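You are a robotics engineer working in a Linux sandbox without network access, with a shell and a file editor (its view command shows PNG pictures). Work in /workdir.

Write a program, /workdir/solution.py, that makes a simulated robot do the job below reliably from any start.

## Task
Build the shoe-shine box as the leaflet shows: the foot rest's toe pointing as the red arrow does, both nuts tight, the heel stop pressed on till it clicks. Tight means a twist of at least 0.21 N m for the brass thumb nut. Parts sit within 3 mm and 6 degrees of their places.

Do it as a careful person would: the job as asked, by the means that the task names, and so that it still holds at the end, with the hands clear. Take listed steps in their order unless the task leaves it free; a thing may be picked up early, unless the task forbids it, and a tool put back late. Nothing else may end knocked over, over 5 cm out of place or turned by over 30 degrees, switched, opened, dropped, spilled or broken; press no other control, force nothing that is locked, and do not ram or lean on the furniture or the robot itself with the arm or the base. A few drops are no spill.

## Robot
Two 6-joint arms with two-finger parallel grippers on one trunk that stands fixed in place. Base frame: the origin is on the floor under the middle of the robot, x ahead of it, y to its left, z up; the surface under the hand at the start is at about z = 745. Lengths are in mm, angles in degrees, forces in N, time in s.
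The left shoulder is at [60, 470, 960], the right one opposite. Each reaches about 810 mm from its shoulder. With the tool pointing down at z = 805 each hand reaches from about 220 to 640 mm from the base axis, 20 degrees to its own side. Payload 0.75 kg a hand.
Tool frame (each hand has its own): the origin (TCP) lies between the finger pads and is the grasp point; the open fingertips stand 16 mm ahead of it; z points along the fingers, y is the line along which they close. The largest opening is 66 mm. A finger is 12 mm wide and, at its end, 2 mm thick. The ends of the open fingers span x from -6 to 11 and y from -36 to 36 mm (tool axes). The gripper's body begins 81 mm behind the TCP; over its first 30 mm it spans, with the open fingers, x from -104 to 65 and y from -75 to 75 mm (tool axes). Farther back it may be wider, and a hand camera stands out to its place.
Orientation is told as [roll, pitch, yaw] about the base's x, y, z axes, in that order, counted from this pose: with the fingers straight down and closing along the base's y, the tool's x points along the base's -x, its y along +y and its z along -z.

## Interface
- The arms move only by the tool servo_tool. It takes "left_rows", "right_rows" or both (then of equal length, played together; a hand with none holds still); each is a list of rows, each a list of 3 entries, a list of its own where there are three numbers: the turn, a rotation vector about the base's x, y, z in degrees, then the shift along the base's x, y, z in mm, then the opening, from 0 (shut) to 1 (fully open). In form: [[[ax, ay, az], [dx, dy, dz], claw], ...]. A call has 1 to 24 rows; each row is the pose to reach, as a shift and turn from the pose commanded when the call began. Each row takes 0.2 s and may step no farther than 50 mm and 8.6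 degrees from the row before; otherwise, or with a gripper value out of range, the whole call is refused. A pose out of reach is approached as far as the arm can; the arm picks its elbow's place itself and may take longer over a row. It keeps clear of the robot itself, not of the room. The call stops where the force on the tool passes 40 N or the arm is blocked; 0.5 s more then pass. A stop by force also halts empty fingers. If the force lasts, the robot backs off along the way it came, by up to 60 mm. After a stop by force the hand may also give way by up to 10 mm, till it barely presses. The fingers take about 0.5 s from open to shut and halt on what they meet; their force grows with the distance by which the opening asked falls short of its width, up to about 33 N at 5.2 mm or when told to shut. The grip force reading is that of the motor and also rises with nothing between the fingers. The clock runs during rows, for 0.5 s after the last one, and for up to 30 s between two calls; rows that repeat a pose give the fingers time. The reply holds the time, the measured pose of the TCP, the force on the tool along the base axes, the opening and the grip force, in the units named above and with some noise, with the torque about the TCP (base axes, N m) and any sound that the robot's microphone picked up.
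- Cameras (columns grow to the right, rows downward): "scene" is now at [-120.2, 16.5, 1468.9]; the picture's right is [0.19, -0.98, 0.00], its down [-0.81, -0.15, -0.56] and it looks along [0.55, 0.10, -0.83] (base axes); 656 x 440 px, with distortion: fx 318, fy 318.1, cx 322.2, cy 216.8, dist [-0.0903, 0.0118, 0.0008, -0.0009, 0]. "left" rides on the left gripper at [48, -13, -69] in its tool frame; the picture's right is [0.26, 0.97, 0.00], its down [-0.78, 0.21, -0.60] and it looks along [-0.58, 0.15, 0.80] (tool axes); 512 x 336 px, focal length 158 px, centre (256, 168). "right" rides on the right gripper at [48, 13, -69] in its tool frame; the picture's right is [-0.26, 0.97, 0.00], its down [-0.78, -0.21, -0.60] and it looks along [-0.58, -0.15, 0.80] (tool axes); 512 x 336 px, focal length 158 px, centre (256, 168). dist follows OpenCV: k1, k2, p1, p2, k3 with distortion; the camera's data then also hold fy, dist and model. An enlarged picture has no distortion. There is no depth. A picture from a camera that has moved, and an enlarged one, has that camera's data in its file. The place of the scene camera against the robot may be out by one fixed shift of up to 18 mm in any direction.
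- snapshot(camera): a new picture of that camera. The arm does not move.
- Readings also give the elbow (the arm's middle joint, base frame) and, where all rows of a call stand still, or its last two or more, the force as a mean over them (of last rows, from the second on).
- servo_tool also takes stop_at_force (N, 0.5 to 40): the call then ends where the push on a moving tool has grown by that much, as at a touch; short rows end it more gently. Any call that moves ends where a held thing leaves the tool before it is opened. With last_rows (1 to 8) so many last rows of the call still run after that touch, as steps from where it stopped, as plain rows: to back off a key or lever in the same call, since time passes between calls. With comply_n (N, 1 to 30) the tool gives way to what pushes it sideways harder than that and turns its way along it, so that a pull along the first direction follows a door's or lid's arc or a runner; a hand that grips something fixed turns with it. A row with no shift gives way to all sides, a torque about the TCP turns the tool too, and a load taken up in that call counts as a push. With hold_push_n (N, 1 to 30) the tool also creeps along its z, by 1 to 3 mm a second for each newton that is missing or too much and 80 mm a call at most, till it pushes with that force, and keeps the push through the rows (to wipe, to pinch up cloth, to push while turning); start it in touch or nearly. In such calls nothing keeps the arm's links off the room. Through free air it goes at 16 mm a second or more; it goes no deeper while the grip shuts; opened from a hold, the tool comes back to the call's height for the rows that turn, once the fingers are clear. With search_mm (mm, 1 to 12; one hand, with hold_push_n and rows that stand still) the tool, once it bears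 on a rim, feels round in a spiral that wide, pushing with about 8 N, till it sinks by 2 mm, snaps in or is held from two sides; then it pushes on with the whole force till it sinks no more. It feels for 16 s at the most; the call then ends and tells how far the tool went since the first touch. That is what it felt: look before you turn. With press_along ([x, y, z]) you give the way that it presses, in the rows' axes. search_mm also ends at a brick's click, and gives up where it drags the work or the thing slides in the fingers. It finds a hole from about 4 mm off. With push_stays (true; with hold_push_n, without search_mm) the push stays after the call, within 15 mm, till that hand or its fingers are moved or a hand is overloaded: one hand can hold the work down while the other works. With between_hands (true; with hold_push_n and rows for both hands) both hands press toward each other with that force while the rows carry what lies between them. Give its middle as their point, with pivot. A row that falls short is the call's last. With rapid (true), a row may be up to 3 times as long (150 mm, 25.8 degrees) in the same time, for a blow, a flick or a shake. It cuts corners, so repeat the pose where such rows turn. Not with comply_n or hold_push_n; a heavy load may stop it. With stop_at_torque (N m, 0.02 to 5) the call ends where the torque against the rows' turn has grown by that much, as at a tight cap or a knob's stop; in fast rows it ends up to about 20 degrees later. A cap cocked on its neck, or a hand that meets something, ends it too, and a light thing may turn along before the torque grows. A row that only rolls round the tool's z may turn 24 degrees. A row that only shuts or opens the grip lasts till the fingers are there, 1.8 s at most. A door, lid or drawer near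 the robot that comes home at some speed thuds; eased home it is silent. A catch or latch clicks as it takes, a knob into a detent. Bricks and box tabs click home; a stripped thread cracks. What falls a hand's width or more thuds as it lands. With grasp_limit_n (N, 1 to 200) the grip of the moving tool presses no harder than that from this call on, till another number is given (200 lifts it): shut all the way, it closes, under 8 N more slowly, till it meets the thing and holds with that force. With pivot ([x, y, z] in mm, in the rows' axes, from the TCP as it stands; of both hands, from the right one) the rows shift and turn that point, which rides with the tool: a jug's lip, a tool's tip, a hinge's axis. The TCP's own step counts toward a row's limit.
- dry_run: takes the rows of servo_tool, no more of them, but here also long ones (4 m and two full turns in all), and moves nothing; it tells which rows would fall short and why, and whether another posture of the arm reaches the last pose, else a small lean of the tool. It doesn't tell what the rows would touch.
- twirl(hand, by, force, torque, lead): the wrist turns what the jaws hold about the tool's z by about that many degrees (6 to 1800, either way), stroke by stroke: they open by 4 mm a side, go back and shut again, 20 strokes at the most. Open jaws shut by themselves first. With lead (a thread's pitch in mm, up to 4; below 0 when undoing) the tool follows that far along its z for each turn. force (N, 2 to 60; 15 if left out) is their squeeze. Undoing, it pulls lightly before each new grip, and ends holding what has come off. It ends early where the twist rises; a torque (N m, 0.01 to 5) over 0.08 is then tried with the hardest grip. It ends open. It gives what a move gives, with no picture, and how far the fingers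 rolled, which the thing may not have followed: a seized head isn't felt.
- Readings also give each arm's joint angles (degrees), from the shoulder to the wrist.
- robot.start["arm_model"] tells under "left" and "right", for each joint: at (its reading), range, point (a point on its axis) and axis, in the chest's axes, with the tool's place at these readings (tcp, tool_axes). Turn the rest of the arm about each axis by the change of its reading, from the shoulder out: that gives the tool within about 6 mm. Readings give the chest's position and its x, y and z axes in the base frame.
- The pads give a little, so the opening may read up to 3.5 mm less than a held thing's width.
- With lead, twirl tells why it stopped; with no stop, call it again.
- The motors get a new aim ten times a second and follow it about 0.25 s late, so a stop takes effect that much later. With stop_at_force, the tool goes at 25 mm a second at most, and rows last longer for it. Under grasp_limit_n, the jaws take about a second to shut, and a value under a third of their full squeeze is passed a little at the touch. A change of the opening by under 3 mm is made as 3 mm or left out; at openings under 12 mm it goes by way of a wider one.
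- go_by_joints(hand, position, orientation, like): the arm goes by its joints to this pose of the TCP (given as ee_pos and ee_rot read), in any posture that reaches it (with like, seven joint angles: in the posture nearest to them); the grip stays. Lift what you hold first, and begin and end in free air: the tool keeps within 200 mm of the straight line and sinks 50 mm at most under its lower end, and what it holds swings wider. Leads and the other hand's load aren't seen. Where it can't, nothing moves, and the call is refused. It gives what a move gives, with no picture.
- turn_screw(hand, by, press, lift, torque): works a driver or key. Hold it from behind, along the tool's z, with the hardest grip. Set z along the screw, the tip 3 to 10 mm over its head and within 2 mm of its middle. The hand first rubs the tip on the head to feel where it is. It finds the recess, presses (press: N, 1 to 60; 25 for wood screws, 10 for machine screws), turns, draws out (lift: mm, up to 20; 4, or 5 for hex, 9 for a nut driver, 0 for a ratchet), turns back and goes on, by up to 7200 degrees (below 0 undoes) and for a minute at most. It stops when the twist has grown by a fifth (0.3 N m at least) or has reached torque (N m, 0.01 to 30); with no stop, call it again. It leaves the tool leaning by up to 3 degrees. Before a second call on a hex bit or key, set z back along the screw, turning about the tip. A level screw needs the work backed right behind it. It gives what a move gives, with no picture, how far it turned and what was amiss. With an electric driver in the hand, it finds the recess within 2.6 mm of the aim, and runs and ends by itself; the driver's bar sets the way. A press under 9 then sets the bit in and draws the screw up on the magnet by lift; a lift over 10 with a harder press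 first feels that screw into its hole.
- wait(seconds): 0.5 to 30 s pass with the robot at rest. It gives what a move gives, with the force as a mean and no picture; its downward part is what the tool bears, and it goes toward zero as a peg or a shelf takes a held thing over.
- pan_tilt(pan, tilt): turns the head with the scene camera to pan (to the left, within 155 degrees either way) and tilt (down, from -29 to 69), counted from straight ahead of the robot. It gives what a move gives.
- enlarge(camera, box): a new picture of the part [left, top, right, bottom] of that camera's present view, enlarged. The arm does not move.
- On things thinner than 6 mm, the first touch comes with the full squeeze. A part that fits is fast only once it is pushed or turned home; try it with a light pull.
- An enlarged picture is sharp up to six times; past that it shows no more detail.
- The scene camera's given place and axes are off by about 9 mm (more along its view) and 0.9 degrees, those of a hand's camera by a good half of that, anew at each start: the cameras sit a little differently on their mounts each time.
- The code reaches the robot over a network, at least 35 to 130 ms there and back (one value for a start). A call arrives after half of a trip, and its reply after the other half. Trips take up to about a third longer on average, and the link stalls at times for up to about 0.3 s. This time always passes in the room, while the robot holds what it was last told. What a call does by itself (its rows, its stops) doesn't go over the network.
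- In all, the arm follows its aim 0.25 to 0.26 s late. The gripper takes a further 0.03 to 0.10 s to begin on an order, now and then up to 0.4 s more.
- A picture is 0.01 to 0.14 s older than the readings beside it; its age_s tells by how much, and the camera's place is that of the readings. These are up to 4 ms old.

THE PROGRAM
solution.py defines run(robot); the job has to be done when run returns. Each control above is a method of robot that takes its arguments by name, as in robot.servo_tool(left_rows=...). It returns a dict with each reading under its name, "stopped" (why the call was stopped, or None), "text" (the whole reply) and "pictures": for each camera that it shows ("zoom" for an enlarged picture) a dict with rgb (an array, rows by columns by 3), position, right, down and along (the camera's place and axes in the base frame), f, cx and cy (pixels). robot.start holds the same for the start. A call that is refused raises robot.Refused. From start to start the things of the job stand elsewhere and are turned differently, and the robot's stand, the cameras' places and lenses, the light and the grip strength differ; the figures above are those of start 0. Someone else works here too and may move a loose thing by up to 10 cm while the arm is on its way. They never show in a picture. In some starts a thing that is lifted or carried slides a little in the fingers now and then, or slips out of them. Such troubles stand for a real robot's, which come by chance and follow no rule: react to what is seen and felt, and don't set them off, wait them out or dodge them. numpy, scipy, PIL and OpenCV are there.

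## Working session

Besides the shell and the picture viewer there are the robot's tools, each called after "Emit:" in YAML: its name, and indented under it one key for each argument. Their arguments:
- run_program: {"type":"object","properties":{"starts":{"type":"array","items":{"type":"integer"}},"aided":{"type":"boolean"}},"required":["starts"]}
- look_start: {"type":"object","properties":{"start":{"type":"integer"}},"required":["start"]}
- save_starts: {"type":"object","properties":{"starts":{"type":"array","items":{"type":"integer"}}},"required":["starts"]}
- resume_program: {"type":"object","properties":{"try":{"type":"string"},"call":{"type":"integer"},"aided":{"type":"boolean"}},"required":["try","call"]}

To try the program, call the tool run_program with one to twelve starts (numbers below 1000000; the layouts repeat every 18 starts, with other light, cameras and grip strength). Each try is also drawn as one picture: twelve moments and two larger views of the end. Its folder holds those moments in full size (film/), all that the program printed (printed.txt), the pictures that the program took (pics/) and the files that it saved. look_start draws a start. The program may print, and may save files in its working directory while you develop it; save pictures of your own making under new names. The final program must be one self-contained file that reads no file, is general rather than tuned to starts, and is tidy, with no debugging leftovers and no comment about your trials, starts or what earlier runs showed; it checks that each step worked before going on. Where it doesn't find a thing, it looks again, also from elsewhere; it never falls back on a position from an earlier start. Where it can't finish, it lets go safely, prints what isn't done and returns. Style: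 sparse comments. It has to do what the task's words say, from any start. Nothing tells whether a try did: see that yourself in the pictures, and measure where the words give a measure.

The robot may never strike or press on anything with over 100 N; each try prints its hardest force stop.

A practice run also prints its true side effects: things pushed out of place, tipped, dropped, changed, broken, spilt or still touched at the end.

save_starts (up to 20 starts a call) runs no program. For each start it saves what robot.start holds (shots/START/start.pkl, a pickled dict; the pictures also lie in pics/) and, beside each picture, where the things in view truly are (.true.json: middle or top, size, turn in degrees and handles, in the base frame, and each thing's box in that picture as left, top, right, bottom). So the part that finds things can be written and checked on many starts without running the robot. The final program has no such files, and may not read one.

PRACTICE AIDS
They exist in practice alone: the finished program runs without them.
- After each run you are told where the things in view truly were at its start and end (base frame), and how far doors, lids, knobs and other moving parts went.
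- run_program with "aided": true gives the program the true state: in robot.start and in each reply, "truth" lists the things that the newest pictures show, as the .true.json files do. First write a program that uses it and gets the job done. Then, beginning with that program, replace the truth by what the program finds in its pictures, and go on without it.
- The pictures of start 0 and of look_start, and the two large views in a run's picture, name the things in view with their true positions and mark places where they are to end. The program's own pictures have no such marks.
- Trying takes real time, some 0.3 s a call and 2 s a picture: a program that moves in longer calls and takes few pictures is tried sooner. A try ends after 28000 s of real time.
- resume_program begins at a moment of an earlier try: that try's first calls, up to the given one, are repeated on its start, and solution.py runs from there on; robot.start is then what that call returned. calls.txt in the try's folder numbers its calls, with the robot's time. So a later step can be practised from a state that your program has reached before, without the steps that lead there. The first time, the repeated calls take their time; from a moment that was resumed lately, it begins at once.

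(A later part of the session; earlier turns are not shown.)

```bash
cd /workdir; for s in 109 119 121 134; do echo "=== $s"; grep -n -E "PRINT|SOUND|PLACED|NOT ACC|END" runs/027_start$s/log.txt | cut -c1-130 | sed 's/  */ /g'; done
```

```text
=== 109
110: 113 PRINT Setback: the post is not where it was
196: 202 PLACED post [-0.1 -0.1 0.3 -0.0 -0.0 -0.0] 0.82
198: 202 PLACED post [-0.2 -0.1 0.3 0.0 -0.1 -0.0] 0.82
236: 233 PLACED post [0.5 0.1 0.3 0.1 0.1 0.2] 0.72
238: 233 PLACED post [0.5 0.1 0.3 0.1 0.1 0.2] 0.72
273: 262 PLACED post [0.0 0.1 0.2 -0.1 -0.1 0.0] 0.81
275: 262 PLACED post [0.0 0.1 0.2 -0.1 -0.1 0.0] 0.82
364: 328 PLACED post [0.2 0.3 0.2 -0.1 0.0 -0.3] 0.81
366: 328 PLACED post [0.2 0.3 0.2 -0.1 0.0 -0.3] 0.81
403: 356 PLACED side wall [2.3 -0.0 -1.2 -0.3 0.1 -0.0] 0.51
443: 385 PLACED side wall [-0.8 -0.6 -0.5 -0.3 -0.1 0.3] 0.60
484: 415 PLACED end wall [-0.5 -0.1 0.0 0.1 -0.1 -0.3] 0.57
523: 447 PLACED end wall [0.7 0.5 -0.5 -0.0 0.0 0.4] 0.44
573: 488 PLACED divider [-1.0 2.0 -0.2 3.1 -0.2 0.1] 0.47
679: 584 PLACED rail [-0.1 -0.2 0.7 0.2 0.4 0.1] 0.75
728: 623 PLACED rail [0.5 -0.4 0.6 0.1 0.4 -0.1] 0.77
764: 651 PLACED bridge [0.2 -0.3 0.4 0.3 -0.1 0.2] 0.69
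795: 677 PLACED nut [0.6 -0.3 0.3 -0.2 0.3 81.4] 0.56
890: 781 PLACED nut [0.8 -0.2 0.5 0.1 -0.4 80.2] 0.61
995: 890 PLACED pillar [-0.2 0.1 0.1 -0.4 -0.3 0.5] 0.77
1034: 921 PLACED pillar [0.3 0.2 0.0 -0.3 0.0 -0.3] 0.71
1076: 956 PLACED foot rest [-0.2 -0.2 1.0 0.6 -0.5 -0.0] 0.79
1107: 979 PLACED heel stop [0.3 0.2 -0.8 -0.3 -0.6 -0.5] 0.72
1114: 981 PRINT Setback: the box is not where it was
1126: 992 PRINT Setback: the box is not where it was
1138:1001 PRINT Setback: the box is not where it was
1150:1010 PRINT Setback: the box is not where it was
1162:1019 PRINT Setback: the box is not where it was
1174:1028 PRINT Setback: the box is not where it was
1186:1037 PRINT Setback: the box is not where it was
1198:1046 PRINT Setback: the box is not where it was
1223:1070 SOUND heard: snap
1234:1084 PLACED heel stop [0.2 -0.2 -1.8 -0.3 -1.7 -0.7] 0.63
1237:1084 PRINT Setback: the heel stop doesn't click
1240:1087 PRINT Not done: heel stop (1)
1241:1087 END t2148 c738
=== 119
191: 169 PLACED post [-0.1 0.3 0.6 0.0 -0.0 -0.0] 0.63
193: 169 PLACED post [-0.1 0.3 0.6 -0.0 -0.0 0.0] 0.63
227: 197 PLACED post [-0.2 0.1 0.4 -0.0 -0.1 0.0] 0.76
229: 197 PLACED post [-0.2 0.1 0.4 0.0 -0.2 0.0] 0.77
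267: 229 PLACED post [-0.2 -0.1 0.7 0.2 0.0 0.4] 0.73
269: 229 PLACED post [-0.2 -0.1 0.7 0.2 0.0 0.5] 0.74
326: 281 PLACED post [0.2 -0.2 0.4 -0.0 -0.1 -0.2] 0.76
328: 281 PLACED post [0.2 -0.1 0.4 -0.0 -0.1 -0.2] 0.76
365: 309 PLACED side wall [-0.5 0.4 -0.6 -0.1 -0.1 0.0] 0.52
408: 341 PLACED side wall [0.2 0.4 -0.6 -0.1 -0.2 0.1] 0.53
452: 375 PLACED end wall [-0.9 0.6 0.3 0.1 0.0 -0.0] 0.57
491: 405 PLACED end wall [1.2 -0.6 -0.6 -0.0 -0.2 -0.0] 0.52
536: 442 PLACED divider [-0.0 1.8 -0.3 2.9 -0.3 0.1] 0.39
626: 524 PLACED rail [0.4 -0.9 0.6 0.2 0.2 -0.0] 0.76
630: 524 PRINT Setback: no rail can be taken
648: 533 PRINT Setback: no rail can be taken
672: 542 PRINT Setback: no rail can be taken
690: 549 PRINT Setback: no rail can be taken
798: 625 PLACED rail [0.4 -0.3 0.5 0.2 0.4 -0.0] 0.66
814: 635 PRINT Setback: stopped in row 7 (right hand): the held thing left the tool; the commanded pose is now the measured one
868: 687 PLACED bridge [-1.0 0.2 8.6 0.1 0.0 -0.0] 0.68
871: 687 NOT ACCEPTED
908: 718 PLACED bridge [-0.2 -0.2 0.3 -0.1 0.0 -0.0] 0.68
941: 744 PLACED nut [-0.4 0.3 0.4 -0.4 0.3 79.8] 0.54
1048: 856 PLACED nut [-0.3 0.4 0.4 0.1 -0.3 80.0] 0.57
1151: 962 PLACED pillar [-0.3 -0.1 -0.2 0.1 -0.1 0.1] 0.74
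1186: 989 PLACED pillar [0.0 0.4 -0.2 0.3 0.1 -0.4] 0.72
1221:1016 PLACED foot rest [-0.7 0.3 0.7 0.4 -0.5 -0.2] 0.76
1266:1056 PLACED heel stop [0.2 -1.5 -0.9 -0.1 0.4 -0.6] 0.67
1273:1058 PRINT Setback: the box is not where it was
1285:1069 PRINT Setback: the box is not where it was
1297:1078 PRINT Setback: the box is not where it was
1309:1087 PRINT Setback: the box is not where it was
1321:1096 PRINT Setback: the box is not where it was
1333:1105 PRINT Setback: the box is not where it was
1345:1114 PRINT Setback: the box is not where it was
1357:1123 PRINT Setback: the box is not where it was
1369:1132 PRINT Setback: the box is not where it was
1407:1132 PRINT EXC KeyboardInterrupt()
1408:1132 END t2142 c679
=== 121
170: 149 PLACED post [-0.1 -0.1 0.7 -0.1 0.0 -0.1] 0.77
172: 149 PLACED post [-0.1 -0.1 0.5 -0.1 0.1 -0.0] 0.78
218: 182 PLACED post [-0.0 0.4 0.4 0.1 0.1 -0.1] 0.71
220: 182 PLACED post [-0.0 0.4 0.4 0.0 0.1 -0.1] 0.71
258: 214 PLACED post [0.2 0.3 0.4 0.0 -0.1 -0.3] 0.79
260: 214 PLACED post [0.2 0.3 0.4 0.0 -0.1 -0.3] 0.79
321: 267 PLACED post [-0.2 0.4 0.5 -0.1 -0.0 -0.3] 0.78
323: 267 PLACED post [-0.2 0.4 0.5 -0.1 -0.1 -0.4] 0.78
360: 295 PLACED side wall [0.7 -0.2 -0.9 -0.3 -0.1 -0.0] 0.46
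403: 327 PLACED side wall [-0.3 -0.5 -0.3 -0.3 -0.3 0.2] 0.56
440: 356 PLACED end wall [-0.6 0.6 0.2 0.2 0.1 0.0] 0.51
478: 385 PLACED end wall [-0.9 0.2 -0.5 0.3 -0.0 0.3] 0.50
523: 422 PLACED divider [-0.5 1.1 -0.4 0.1 -0.2 0.3] 0.40
612: 504 PLACED rail [0.3 -0.0 0.8 0.4 0.2 -0.0] 0.76
665: 548 PLACED rail [0.4 -0.3 0.3 0.2 0.1 -0.1] 0.74
700: 576 PLACED bridge [-0.8 0.2 0.4 -0.4 0.1 0.2] 0.69
735: 606 PLACED nut [-0.6 0.7 0.3 0.0 -0.2 80.3] 0.57
874: 757 PLACED nut [0.4 0.5 0.3 0.1 0.2 80.2] 0.55
976: 862 PLACED pillar [0.1 -0.2 -0.1 0.3 0.1 0.2] 0.71
1011: 889 PLACED pillar [0.3 0.2 0.1 -0.1 0.2 -0.3] 0.70
1046: 916 PLACED foot rest [0.7 -0.4 0.9 -0.6 0.4 -0.1] 0.80
1079: 941 PLACED heel stop [0.6 -0.6 -0.8 0.2 -0.1 0.2] 0.64
1087: 945 PRINT Setback: the box is not where it was
1099: 956 PRINT Setback: the box is not where it was
1111: 967 PRINT Setback: the box is not where it was
1123: 978 PRINT Setback: the box is not where it was
1135: 989 PRINT Setback: the box is not where it was
1147:1000 PRINT Setback: the box is not where it was
1159:1011 PRINT Setback: the box is not where it was
1171:1022 PRINT Setback: the box is not where it was
1183:1033 PRINT Setback: the box is not where it was
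1186:1035 PRINT Not done: heel stop (1)
1187:1035 END t2078 c616
=== 134
116: 136 PLACED post [0.3 0.4 0.6 -0.0 0.0 0.1] 0.80
118: 136 PLACED post [0.3 0.4 0.5 -0.0 -0.0 0.1] 0.79
162: 170 PLACED post [-0.1 0.0 0.3 0.1 -0.0 0.4] 0.77
164: 170 PLACED post [-0.1 0.0 0.3 0.1 -0.0 0.4] 0.78
220: 220 PLACED post [0.2 0.2 0.0 0.0 0.1 0.4] 0.70
222: 220 PLACED post [0.2 0.2 0.0 0.0 0.1 0.5] 0.70
290: 276 PLACED post [0.2 0.8 -0.0 -0.3 -0.1 0.5] 0.75
292: 276 PLACED post [0.2 0.8 -0.1 -0.3 -0.1 0.5] 0.75
333: 308 PLACED side wall [-0.1 -0.6 -0.6 -0.4 -0.1 -0.0] 0.47
377: 342 PLACED side wall [-0.4 -0.7 -0.4 -0.4 0.2 -0.2] 0.47
416: 372 PLACED end wall [-0.7 -0.4 -0.1 -0.0 -0.1 -0.2] 0.58
456: 405 PLACED end wall [1.1 -0.4 -0.6 -0.2 0.0 0.1] 0.46
502: 442 PLACED divider [1.5 0.7 -0.5 4.2 -0.1 -0.1] 0.45
646: 567 PLACED rail [0.4 -0.9 0.9 0.2 -0.4 -0.0] 0.57
714: 629 PLACED rail [-0.2 -1.4 0.7 0.1 0.8 -0.0] 0.67
723: 632 PRINT Setback: the bridge is not where it was
743: 648 PRINT Setback: the bridge is not where it was
826: 718 PLACED bridge [0.4 -1.0 8.8 1.0 0.1 0.1] 0.54
829: 718 NOT ACCEPTED
866: 749 PLACED bridge [0.5 -0.9 9.0 0.9 0.2 0.1] 0.53
869: 749 NOT ACCEPTED
906: 780 PLACED bridge [0.2 -0.7 0.7 0.8 0.2 -0.1] 0.54
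939: 806 PLACED nut [0.2 0.8 0.3 0.1 0.2 80.4] 0.51
1037: 909 PLACED nut [0.4 0.6 0.5 0.3 -0.6 80.8] 0.54
1064: 935 PRINT Setback: the box is not where it was
1098: 974 PRINT Setback: the box is not where it was
1131:1012 PRINT Setback: the box is not where it was
1164:1046 PRINT Setback: the box is not where it was
1199:1082 PRINT Setback: the box is not where it was
1234:1118 PRINT Setback: the box is not where it was
1268:1153 PRINT Setback: the box is not where it was
1303:1189 PRINT Setback: the box is not where it was
1337:1224 PRINT Setback: the box is not where it was
1341:1229 PRINT Not done: nut (1), pillar (2), foot rest (1), heel stop (1)
1342:1229 END t2512 c801
```

```bash
cd /workdir; sed -n 795,910p runs/027_start119/log.txt | cut -c1-230
```

```text
 625    fit#412 floo:0.38/190 divi:0.61/153 side:0.27/205 side:0.57/119 end :0.35/36 post:0.39/159 post:0.14/41 post:0.35/141 | T[1.2 -1.5 0.1 -0.2 -0.1 0.0]
 625    fit#413 floo:0.68/52 divi:0.25/132 side:0.58/198 post:0.49/66 | T[0.3 0.5 -1.4 -0.0 -0.1 -0.2]
 625    fit#414 floo:0.50/405 divi:0.40/505 side:0.41/429 side:0.53/304 end :0.35/82 rail:0.72/167 rail:0.66/571 post:0.39/181 post:0.09/155 post:0.36/140 post:0.51/100 | T[0.1 0.4 0.8 0.2 0.4 0.1] rail[-0.2 0.2 -0.0 -0.1 0.8 -0.2
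 625      PLACED rail [0.4 -0.3 0.5 0.2 0.4 -0.0] 0.66
 625    fit#415 rail:0.66/571 | rail[0.0 0.0 -0.0 0.0 0.0 -0.0]
 625    fit#416 rail:0.65/571 | rail[0.3 -0.2 0.4 0.2 0.1 -0.1]
 625  CK
 625  approach R bridge(560.8 -216.4 745.0 y179.3 t0.0) g(-4.0 -0.0 20.5 y0.0 t0.0) t1104 c322
 626   inspect R bridge(560.8 -216.4 745.0 y179.3 t0.0) t1115 c322
 627    fit#417 brid:0.78/287 | brid[0.3 -0.2 -0.6 -0.0 0.0 0.3]
 627    fit#418 brid:0.80/282 | T[-0.1 0.0 -0.4 0.2 0.2 0.0] brid[0.2 0.2 -0.0 -0.0 0.0 0.0]
 627    -> True
 627   -> True
 627  pick R bridge(560.2 -216.4 744.4 y179.6 t0.0) g(-4.0 -0.0 20.5 y0.0 t0.0) t1115 c323
 629     mv miss [0.9  0.67 3.  ] [ 0.25 -0.41  0.15] F [-2.3 -0.7  1.4] w 53.2
 630     mv miss [-1.12  0.17 -0.01] [0.09 0.22 0.08] F [-5.2 -2.6  1.6] w 53.2
 634   fit#419 brid:0.65/276 | brid[-0.1 0.0 -0.0 -0.1 0.2 -0.1]
 634  insert R bridge (0.0 0.0 119.0 y0.0 t0.0) t1123 c323
 635   STOPPED servo_tool stopped in row 7 (right hand): the held thing left the tool; the commanded pose is now the measured one
 635  PRINT Setback: stopped in row 7 (right hand): the held thing left the tool; the commanded pose is now the measured one
 635  recover t1126 c323
 636   trace_slip R t1127 c323
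 636    let_go R t1127 c323
 639   resurvey t1131 c323
 639    park L t1131 c323
 641    park R t1138 c323
 643     reset R t1145 c324
 650    fit#420 floo:0.58/137 divi:0.38/162 side:0.64/277 side:0.65/240 rail:0.76/250 rail:0.68/200 post:0.50/89 post:0.59/103 post:0.65/61 | floo[0.1 1.5 0.1 0.2 -0.0 -0.1]
 650    fit#421 rack:0.69/265 | rack[-1.6 -2.5 -0.0 0.0 0.1 -0.2]
 650    fit#422 foot:0.90/249 | foot[-0.2 0.1 0.1 -0.0 -0.0 0.0]
 650    fit#423 pill:0.80/102 | pill[-0.1 0.1 -0.0 -0.0 -0.0 -0.6]
 650    fit#424 pill:0.76/96 | pill[0.8 0.2 -0.0 0.0 0.0 -1.6]
 650    fit#425 nut:0.84/100 | nut[0.0 0.0 0.0 -0.0 -0.0 -0.7]
 650    fit#426 nut:0.78/101 | nut[0.7 1.0 0.0 0.0 -0.0 2.4]
 650    fit#427 heel:0.83/51 | heel[-0.1 0.0 0.0 -0.0 -0.0 -2.3]
 650    search t1146 c327
 650  CK
 650  approach R bridge(560.6 -212.3 744.9 y177.9 t0.0) g(-4.0 -0.0 20.5 y0.0 t0.0) t1146 c328
 652   inspect R bridge(560.6 -212.3 744.9 y177.9 t0.0) t1157 c328
 653    fit#428 brid:0.77/284 | brid[0.6 -0.1 -0.6 -0.0 0.0 0.2]
 653    fit#429 brid:0.78/281 | T[-0.0 0.0 -0.4 0.2 0.2 0.0] brid[0.1 0.2 -0.0 -0.0 0.0 0.0]
 653    -> True
 653   -> True
 653  pick R bridge(560.0 -212.3 744.3 y178.1 t0.0) g(-4.0 -0.0 20.5 y0.0 t0.0) t1157 c328
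 655     mv miss [-0.66 -2.01 -1.7 ] [-0.22  0.39 -0.14] F [-6.2 -3.3  0.5] w 52.8
 656     mv miss [ 0.98 -0.27 -0.05] [ 0.2   0.01 -0.24] F [ 5.8  2.7 -2. ] w 52.8
 660   fit#430 brid:0.62/280 | brid[0.6 0.0 -0.2 0.0 0.3 0.2]
 660  insert R bridge (0.0 0.0 119.0 y0.0 t0.0) t1166 c329
 666   fit#431 brid:0.68/238 | brid[0.1 0.1 0.3 0.4 -0.1 -0.0]
 669   fit#432 floo:0.38/124 divi:0.56/92 side:0.32/156 side:0.62/90 rail:0.80/126 rail:0.71/177 post:0.62/119 post:0.42/114 | T[1.3 -1.3 0.8 -0.2 -0.1 0.0]
 669   fit#433 floo:0.56/130 divi:0.27/154 side:0.53/283 end :0.25/33 rail:0.68/250 rail:0.50/229 post:0.22/37 post:0.42/118 post:0.59/59 | T[1.6 -0.0 -1.2 -0.1 -0.1 0.0]
 669   fit#434 floo:0.48/240 divi:0.39/327 side:0.42/595 side:0.74/245 end :0.34/52 brid:0.70/750 rail:0.72/372 rail:0.62/449 post:0.61/134 post:0.28/76 post:0.43/230 post:0.58/58 | T[-0.4 0.4 1.3 -0.2 -0.1 -0.0] brid[0.1 -0.1 0.5
 669     off [-0.6 -1.7 8.4 0.2 -0.3 0.1]
 669   thread_in R (0.0 0.0 119.0 y0.0 t0.0) . t1181 c336
 673    fit#435 floo:0.38/95 divi:0.56/92 side:0.30/159 side:0.63/90 rail:0.82/116 rail:0.72/178 post:0.66/120 post:0.37/41 post:0.43/110 | T[1.2 -0.5 1.0 -0.1 -0.1 -0.0]
 673    fit#436 floo:0.57/124 divi:0.26/146 side:0.54/283 end :0.23/33 rail:0.66/223 rail:0.52/213 post:0.40/114 post:0.58/60 | T[1.7 0.3 -1.2 -0.0 -0.1 -0.0]
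 673    fit#437 floo:0.49/220 divi:0.38/331 side:0.43/590 side:0.78/229 end :0.33/52 brid:0.69/751 rail:0.71/341 rail:0.61/439 post:0.62/136 post:0.29/66 post:0.41/225 post:0.59/59 | T[-0.5 0.2 1.2 -0.2 -0.1 0.0] brid[0.1 0.1 0.1 
 673      off [-0.9 0.5 -3.6 0.4 0.4 -0.1]
 673   seat R (0.0 0.0 119.0 y0.0 t0.0) t1193 c343
 674      mv miss [ 0.22  1.24 11.3 ] [ 0.86 -0.47 -0.08] F [-3.  -4.9 19.2] w 39.6
 677    fit#438 floo:0.40/113 divi:0.57/93 side:0.32/158 side:0.61/88 rail:0.78/93 rail:0.71/341 post:0.64/142 post:0.22/45 post:0.43/114 | T[1.1 -1.7 0.7 -0.2 -0.1 0.1]
 677    fit#439 floo:0.60/142 divi:0.27/138 side:0.48/208 side:0.62/86 rail:0.64/228 rail:0.57/205 post:0.43/149 post:0.60/97 | T[1.6 -0.5 -0.9 -0.1 -0.1 -0.1]
 677    fit#440 floo:0.52/266 divi:0.39/332 side:0.40/525 side:0.63/386 end :0.33/50 brid:0.66/732 rail:0.67/321 rail:0.66/602 post:0.57/162 post:0.23/51 post:0.44/258 post:0.60/108 | T[-0.3 0.6 1.0 -0.1 -0.1 0.0] brid[0.1 -0.1 0.
 677      off [-1.0 -0.3 8.7 0.4 -0.0 -0.0]
 681    fit#441 floo:0.36/103 divi:0.56/94 side:0.25/157 side:0.61/89 rail:0.77/94 rail:0.70/343 post:0.62/142 post:0.22/47 post:0.36/114 | T[0.9 -1.8 0.5 -0.2 -0.1 0.1]
 681    fit#442 floo:0.60/143 divi:0.26/138 side:0.48/208 side:0.58/88 rail:0.64/223 rail:0.58/210 post:0.44/145 post:0.61/94 | T[1.6 -0.6 -0.7 -0.1 -0.1 -0.1]
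 681    fit#443 floo:0.51/259 divi:0.40/338 side:0.37/527 side:0.63/391 end :0.30/50 brid:0.65/763 rail:0.68/314 rail:0.67/604 post:0.58/164 post:0.24/52 post:0.40/260 post:0.60/110 | T[-0.3 0.4 1.0 -0.1 -0.0 0.1] brid[0.3 -0.0 0.
 681      off [-1.1 0.0 8.7 0.3 -0.0 -0.0]
 681   let_go R floor(299.0 -111.7 745.0 y-89.7 t0.0) t1213 c356
 684   verify R bridge(298.9 -110.7 872.7 y-89.8 t0.2) bridge (0.0 0.0 119.0 y0.0 t0.0) t1223 c356
 687    fit#444 floo:0.38/112 divi:0.55/93 side:0.24/158 side:0.63/93 rail:0.79/147 rail:0.72/338 post:0.63/143 post:0.26/61 post:0.38/114 | T[0.9 -1.3 0.9 -0.2 -0.1 0.0]
 687    fit#445 floo:0.59/140 divi:0.26/140 side:0.46/208 side:0.60/141 rail:0.67/236 rail:0.62/228 post:0.34/40 post:0.45/145 post:0.58/90 | T[1.6 -1.1 -0.4 -0.1 -0.1 -0.1]
 687    fit#446 floo:0.50/264 divi:0.37/348 side:0.36/544 side:0.61/481 end :0.30/49 brid:0.68/788 rail:0.72/386 rail:0.69/659 post:0.47/209 post:0.28/120 post:0.42/259 post:0.61/109 | T[-0.6 0.5 1.4 0.0 0.1 0.1] brid[0.0 0.2 -0.0
 687      PLACED bridge [-1.0 0.2 8.6 0.1 0.0 -0.0] 0.68
 687    fit#447 brid:0.68/788 | brid[-0.0 -0.0 -0.0 0.0 0.0 -0.0]
 687    fit#448 brid:0.19/776 | brid[0.0 0.9 0.3 -0.1 0.1 -0.1]
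 687     NOT ACCEPTED
 687  CK
 687  approach R bridge(299.2 -110.8 872.6 y-89.8 t0.1) g(-4.0 -0.0 20.5 y0.0 t0.0) t1223 c364
 688   inspect R bridge(299.2 -110.8 872.6 y-89.8 t0.1) t1234 c365
 689    fit#449 floo:0.28/65 divi:0.34/123 side:0.36/178 side:0.61/233 brid:0.71/155 rail:0.77/88 post:0.13/50 | floo[0.2 0.5 1.3 0.0 -0.0 0.1]
 689    fit#450 floo:0.31/67 divi:0.34/121 side:0.36/178 side:0.63/233 brid:0.71/155 rail:0.77/87 post:0.13/46 | T[-0.1 -0.0 0.4 -0.0 0.1 -0.0] floo[0.4 -0.0 0.0 0.0 0.0 -0.0] brid[-0.5 -0.0 -0.7 -0.5 -0.3 0.1]
 689    -> True
 689   -> True
 689  pick R bridge(299.5 -111.0 873.2 y-89.6 t0.4) g(-4.0 -0.0 20.5 y0.0 t0.0) t1234 c366
 691     mv miss [0.09 0.41 1.38] [ 0.23 -0.08 -0.13] F [0.5 0.7 2.3] w 52.4
 695   fit#451 brid:0.67/238 | brid[0.6 0.1 -0.8 0.5 0.5 -0.3]
 695  insert R bridge (0.0 0.0 119.0 y0.0 t0.0) t1243 c367
 697   fit#452 brid:0.67/236 | brid[0.0 0.0 -0.0 0.0 0.1 0.0]
 700   fit#453 floo:0.39/129 divi:0.56/90 side:0.27/162 side:0.64/88 rail:0.82/130 rail:0.73/346 post:0.65/116 post:0.43/114 | T[-0.3 -1.6 1.0 -0.2 -0.1 0.1]
 700   fit#454 floo:0.53/132 divi:0.25/154 side:0.54/280 end :0.30/34 rail:0.66/246 rail:0.52/231 post:0.24/36 post:0.41/112 post:0.59/58 | T[2.7 -1.2 -1.6 -0.0 -0.1 -0.1]
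 700   fit#455 floo:0.46/253 divi:0.38/327 side:0.41/591 side:0.73/230 end :0.37/55 brid:0.69/747 rail:0.72/374 rail:0.66/622 post:0.63/128 post:0.28/98 post:0.42/223 post:0.59/55 | T[0.8 0.1 1.0 -0.4 0.3 -0.1] brid[0.2 -0.1 0.5 0
 700     off [1.5 0.0 7.2 -0.2 -0.4 -0.0]
 700   thread_in R (0.0 0.0 119.0 y0.0 t0.0) . t1244 c373
 704    fit#456 floo:0.33/96 divi:0.53/93 side:0.25/159 side:0.62/90 rail:0.80/118 rail:0.70/347 post:0.58/116 post:0.33/40 post:0.33/113 | T[-0.2 -1.2 0.9 -0.2 -0.1 0.0]
 704    fit#457 floo:0.54/124 divi:0.26/145 side:0.55/280 end :0.27/34 rail:0.64/223 rail:0.52/209 post:0.41/112 post:0.60/54 | T[2.5 -0.8 -1.7 -0.0 -0.2 -0.1]
 704    fit#458 floo:0.45/222 divi:0.38/324 side:0.41/587 side:0.75/242 end :0.31/55 brid:0.68/734 rail:0.70/344 rail:0.65/601 post:0.57/133 post:0.28/67 post:0.37/225 post:0.59/55 | T[-0.0 -0.2 -0.2 -0.2 -0.0 -0.1] brid[-0.0 0.0 
 704      off [-1.0 0.9 -2.7 0.5 0.3 -0.1]
 708    fit#459 floo:0.36/91 divi:0.58/91 side:0.27/159 side:0.63/91 rail:0.80/115 rail:0.73/329 post:0.62/116 post:0.24/45 post:0.37/113 | T[-0.2 -1.5 0.8 -0.2 -0.1 0.0]
 708    fit#460 floo:0.56/123 divi:0.26/144 side:0.56/280 side:0.35/44 end :0.25/32 rail:0.64/213 rail:0.51/212 post:0.42/114 post:0.61/57 | T[2.3 0.4 -2.1 0.1 -0.1 -0.1]
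 708    fit#461 floo:0.47/216 divi:0.38/323 side:0.42/585 side:0.59/327 end :0.32/52 brid:0.67/745 rail:0.70/331 rail:0.64/608 post:0.57/134 post:0.20/75 post:0.40/227 post:0.59/58 | T[-0.0 -0.2 -0.2 -0.1 -0.0 0.0] brid[-0.1 0.0 -
 708      off [1.0 -0.1 -5.3 0.3 0.4 -0.0]
 708   seat R (0.0 0.0 119.0 y0.0 t0.0) t1267 c385
 709      mv miss [0.32 0.47 3.23] [ 0.33 -0.22 -0.11] F [-0.1 -2.4  8.3] w 39.6
 712    fit#462 floo:0.41/116 divi:0.61/92 side:0.32/155 side:0.61/93 rail:0.79/83 rail:0.74/314 post:0.61/141 post:0.23/53 post:0.41/114 | T[-0.5 -1.9 0.6 -0.2 -0.1 0.0]
 712    fit#463 floo:0.61/149 divi:0.26/134 side:0.49/210 side:0.53/43 rail:0.66/229 rail:0.51/204 post:0.42/143 post:0.59/74 | T[3.1 -0.4 -1.9 0.0 -0.2 -0.1]
 712    fit#464 floo:0.53/280 divi:0.40/331 side:0.42/477 side:0.62/339 end :0.32/45 brid:0.65/711 rail:0.71/308 rail:0.65/582 post:0.54/170 post:0.22/65 post:0.41/256 post:0.60/90 | T[-0.2 0.0 -0.3 -0.1 0.0 -0.0] brid[0.2 0.0 0.2
 712      off [-0.4 0.0 0.5 0.1 0.0 -0.0]
 712   let_go R floor(299.5 -112.1 746.3 y-89.7 t0.1) t1276 c392
 715   verify R bridge(299.2 -111.6 865.7 y-89.8 t0.1) bridge (0.0 0.0 119.0 y0.0 t0.0) t1287 c392
 718    fit#465 floo:0.36/123 divi:0.57/96 side:0.27/159 side:0.61/92 rail:0.78/147 rail:0.73/316 post:0.59/143 post:0.17/75 post:0.35/114 | T[-0.5 -1.6 0.4 -0.2 -0.1 0.1]
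 718    fit#466 floo:0.60/149 divi:0.27/136 side:0.46/211 side:0.71/142 rail:0.68/239 rail:0.62/232 post:0.31/44 post:0.43/140 post:0.59/75 | T[2.4 -1.9 -1.1 -0.1 -0.1 -0.1]
 718    fit#467 floo:0.51/283 divi:0.38/339 side:0.36/534 side:0.63/459 end :0.30/47 brid:0.68/747 rail:0.72/385 rail:0.70/653 post:0.45/217 post:0.22/195 post:0.40/254 post:0.57/106 | T[-0.1 0.3 -0.5 0.1 0.1 0.0] brid[0.3 -0.0 -0
 718      PLACED bridge [-0.2 -0.2 0.3 -0.1 0.0 -0.0] 0.68
 718    fit#468 brid:0.68/747 | brid[-0.0 -0.0 -0.0 0.0 0.0 -0.0]
 718    fit#469 brid:0.68/748 | brid[-0.1 -0.1 0.1 -0.0 0.1 -0.0]
```

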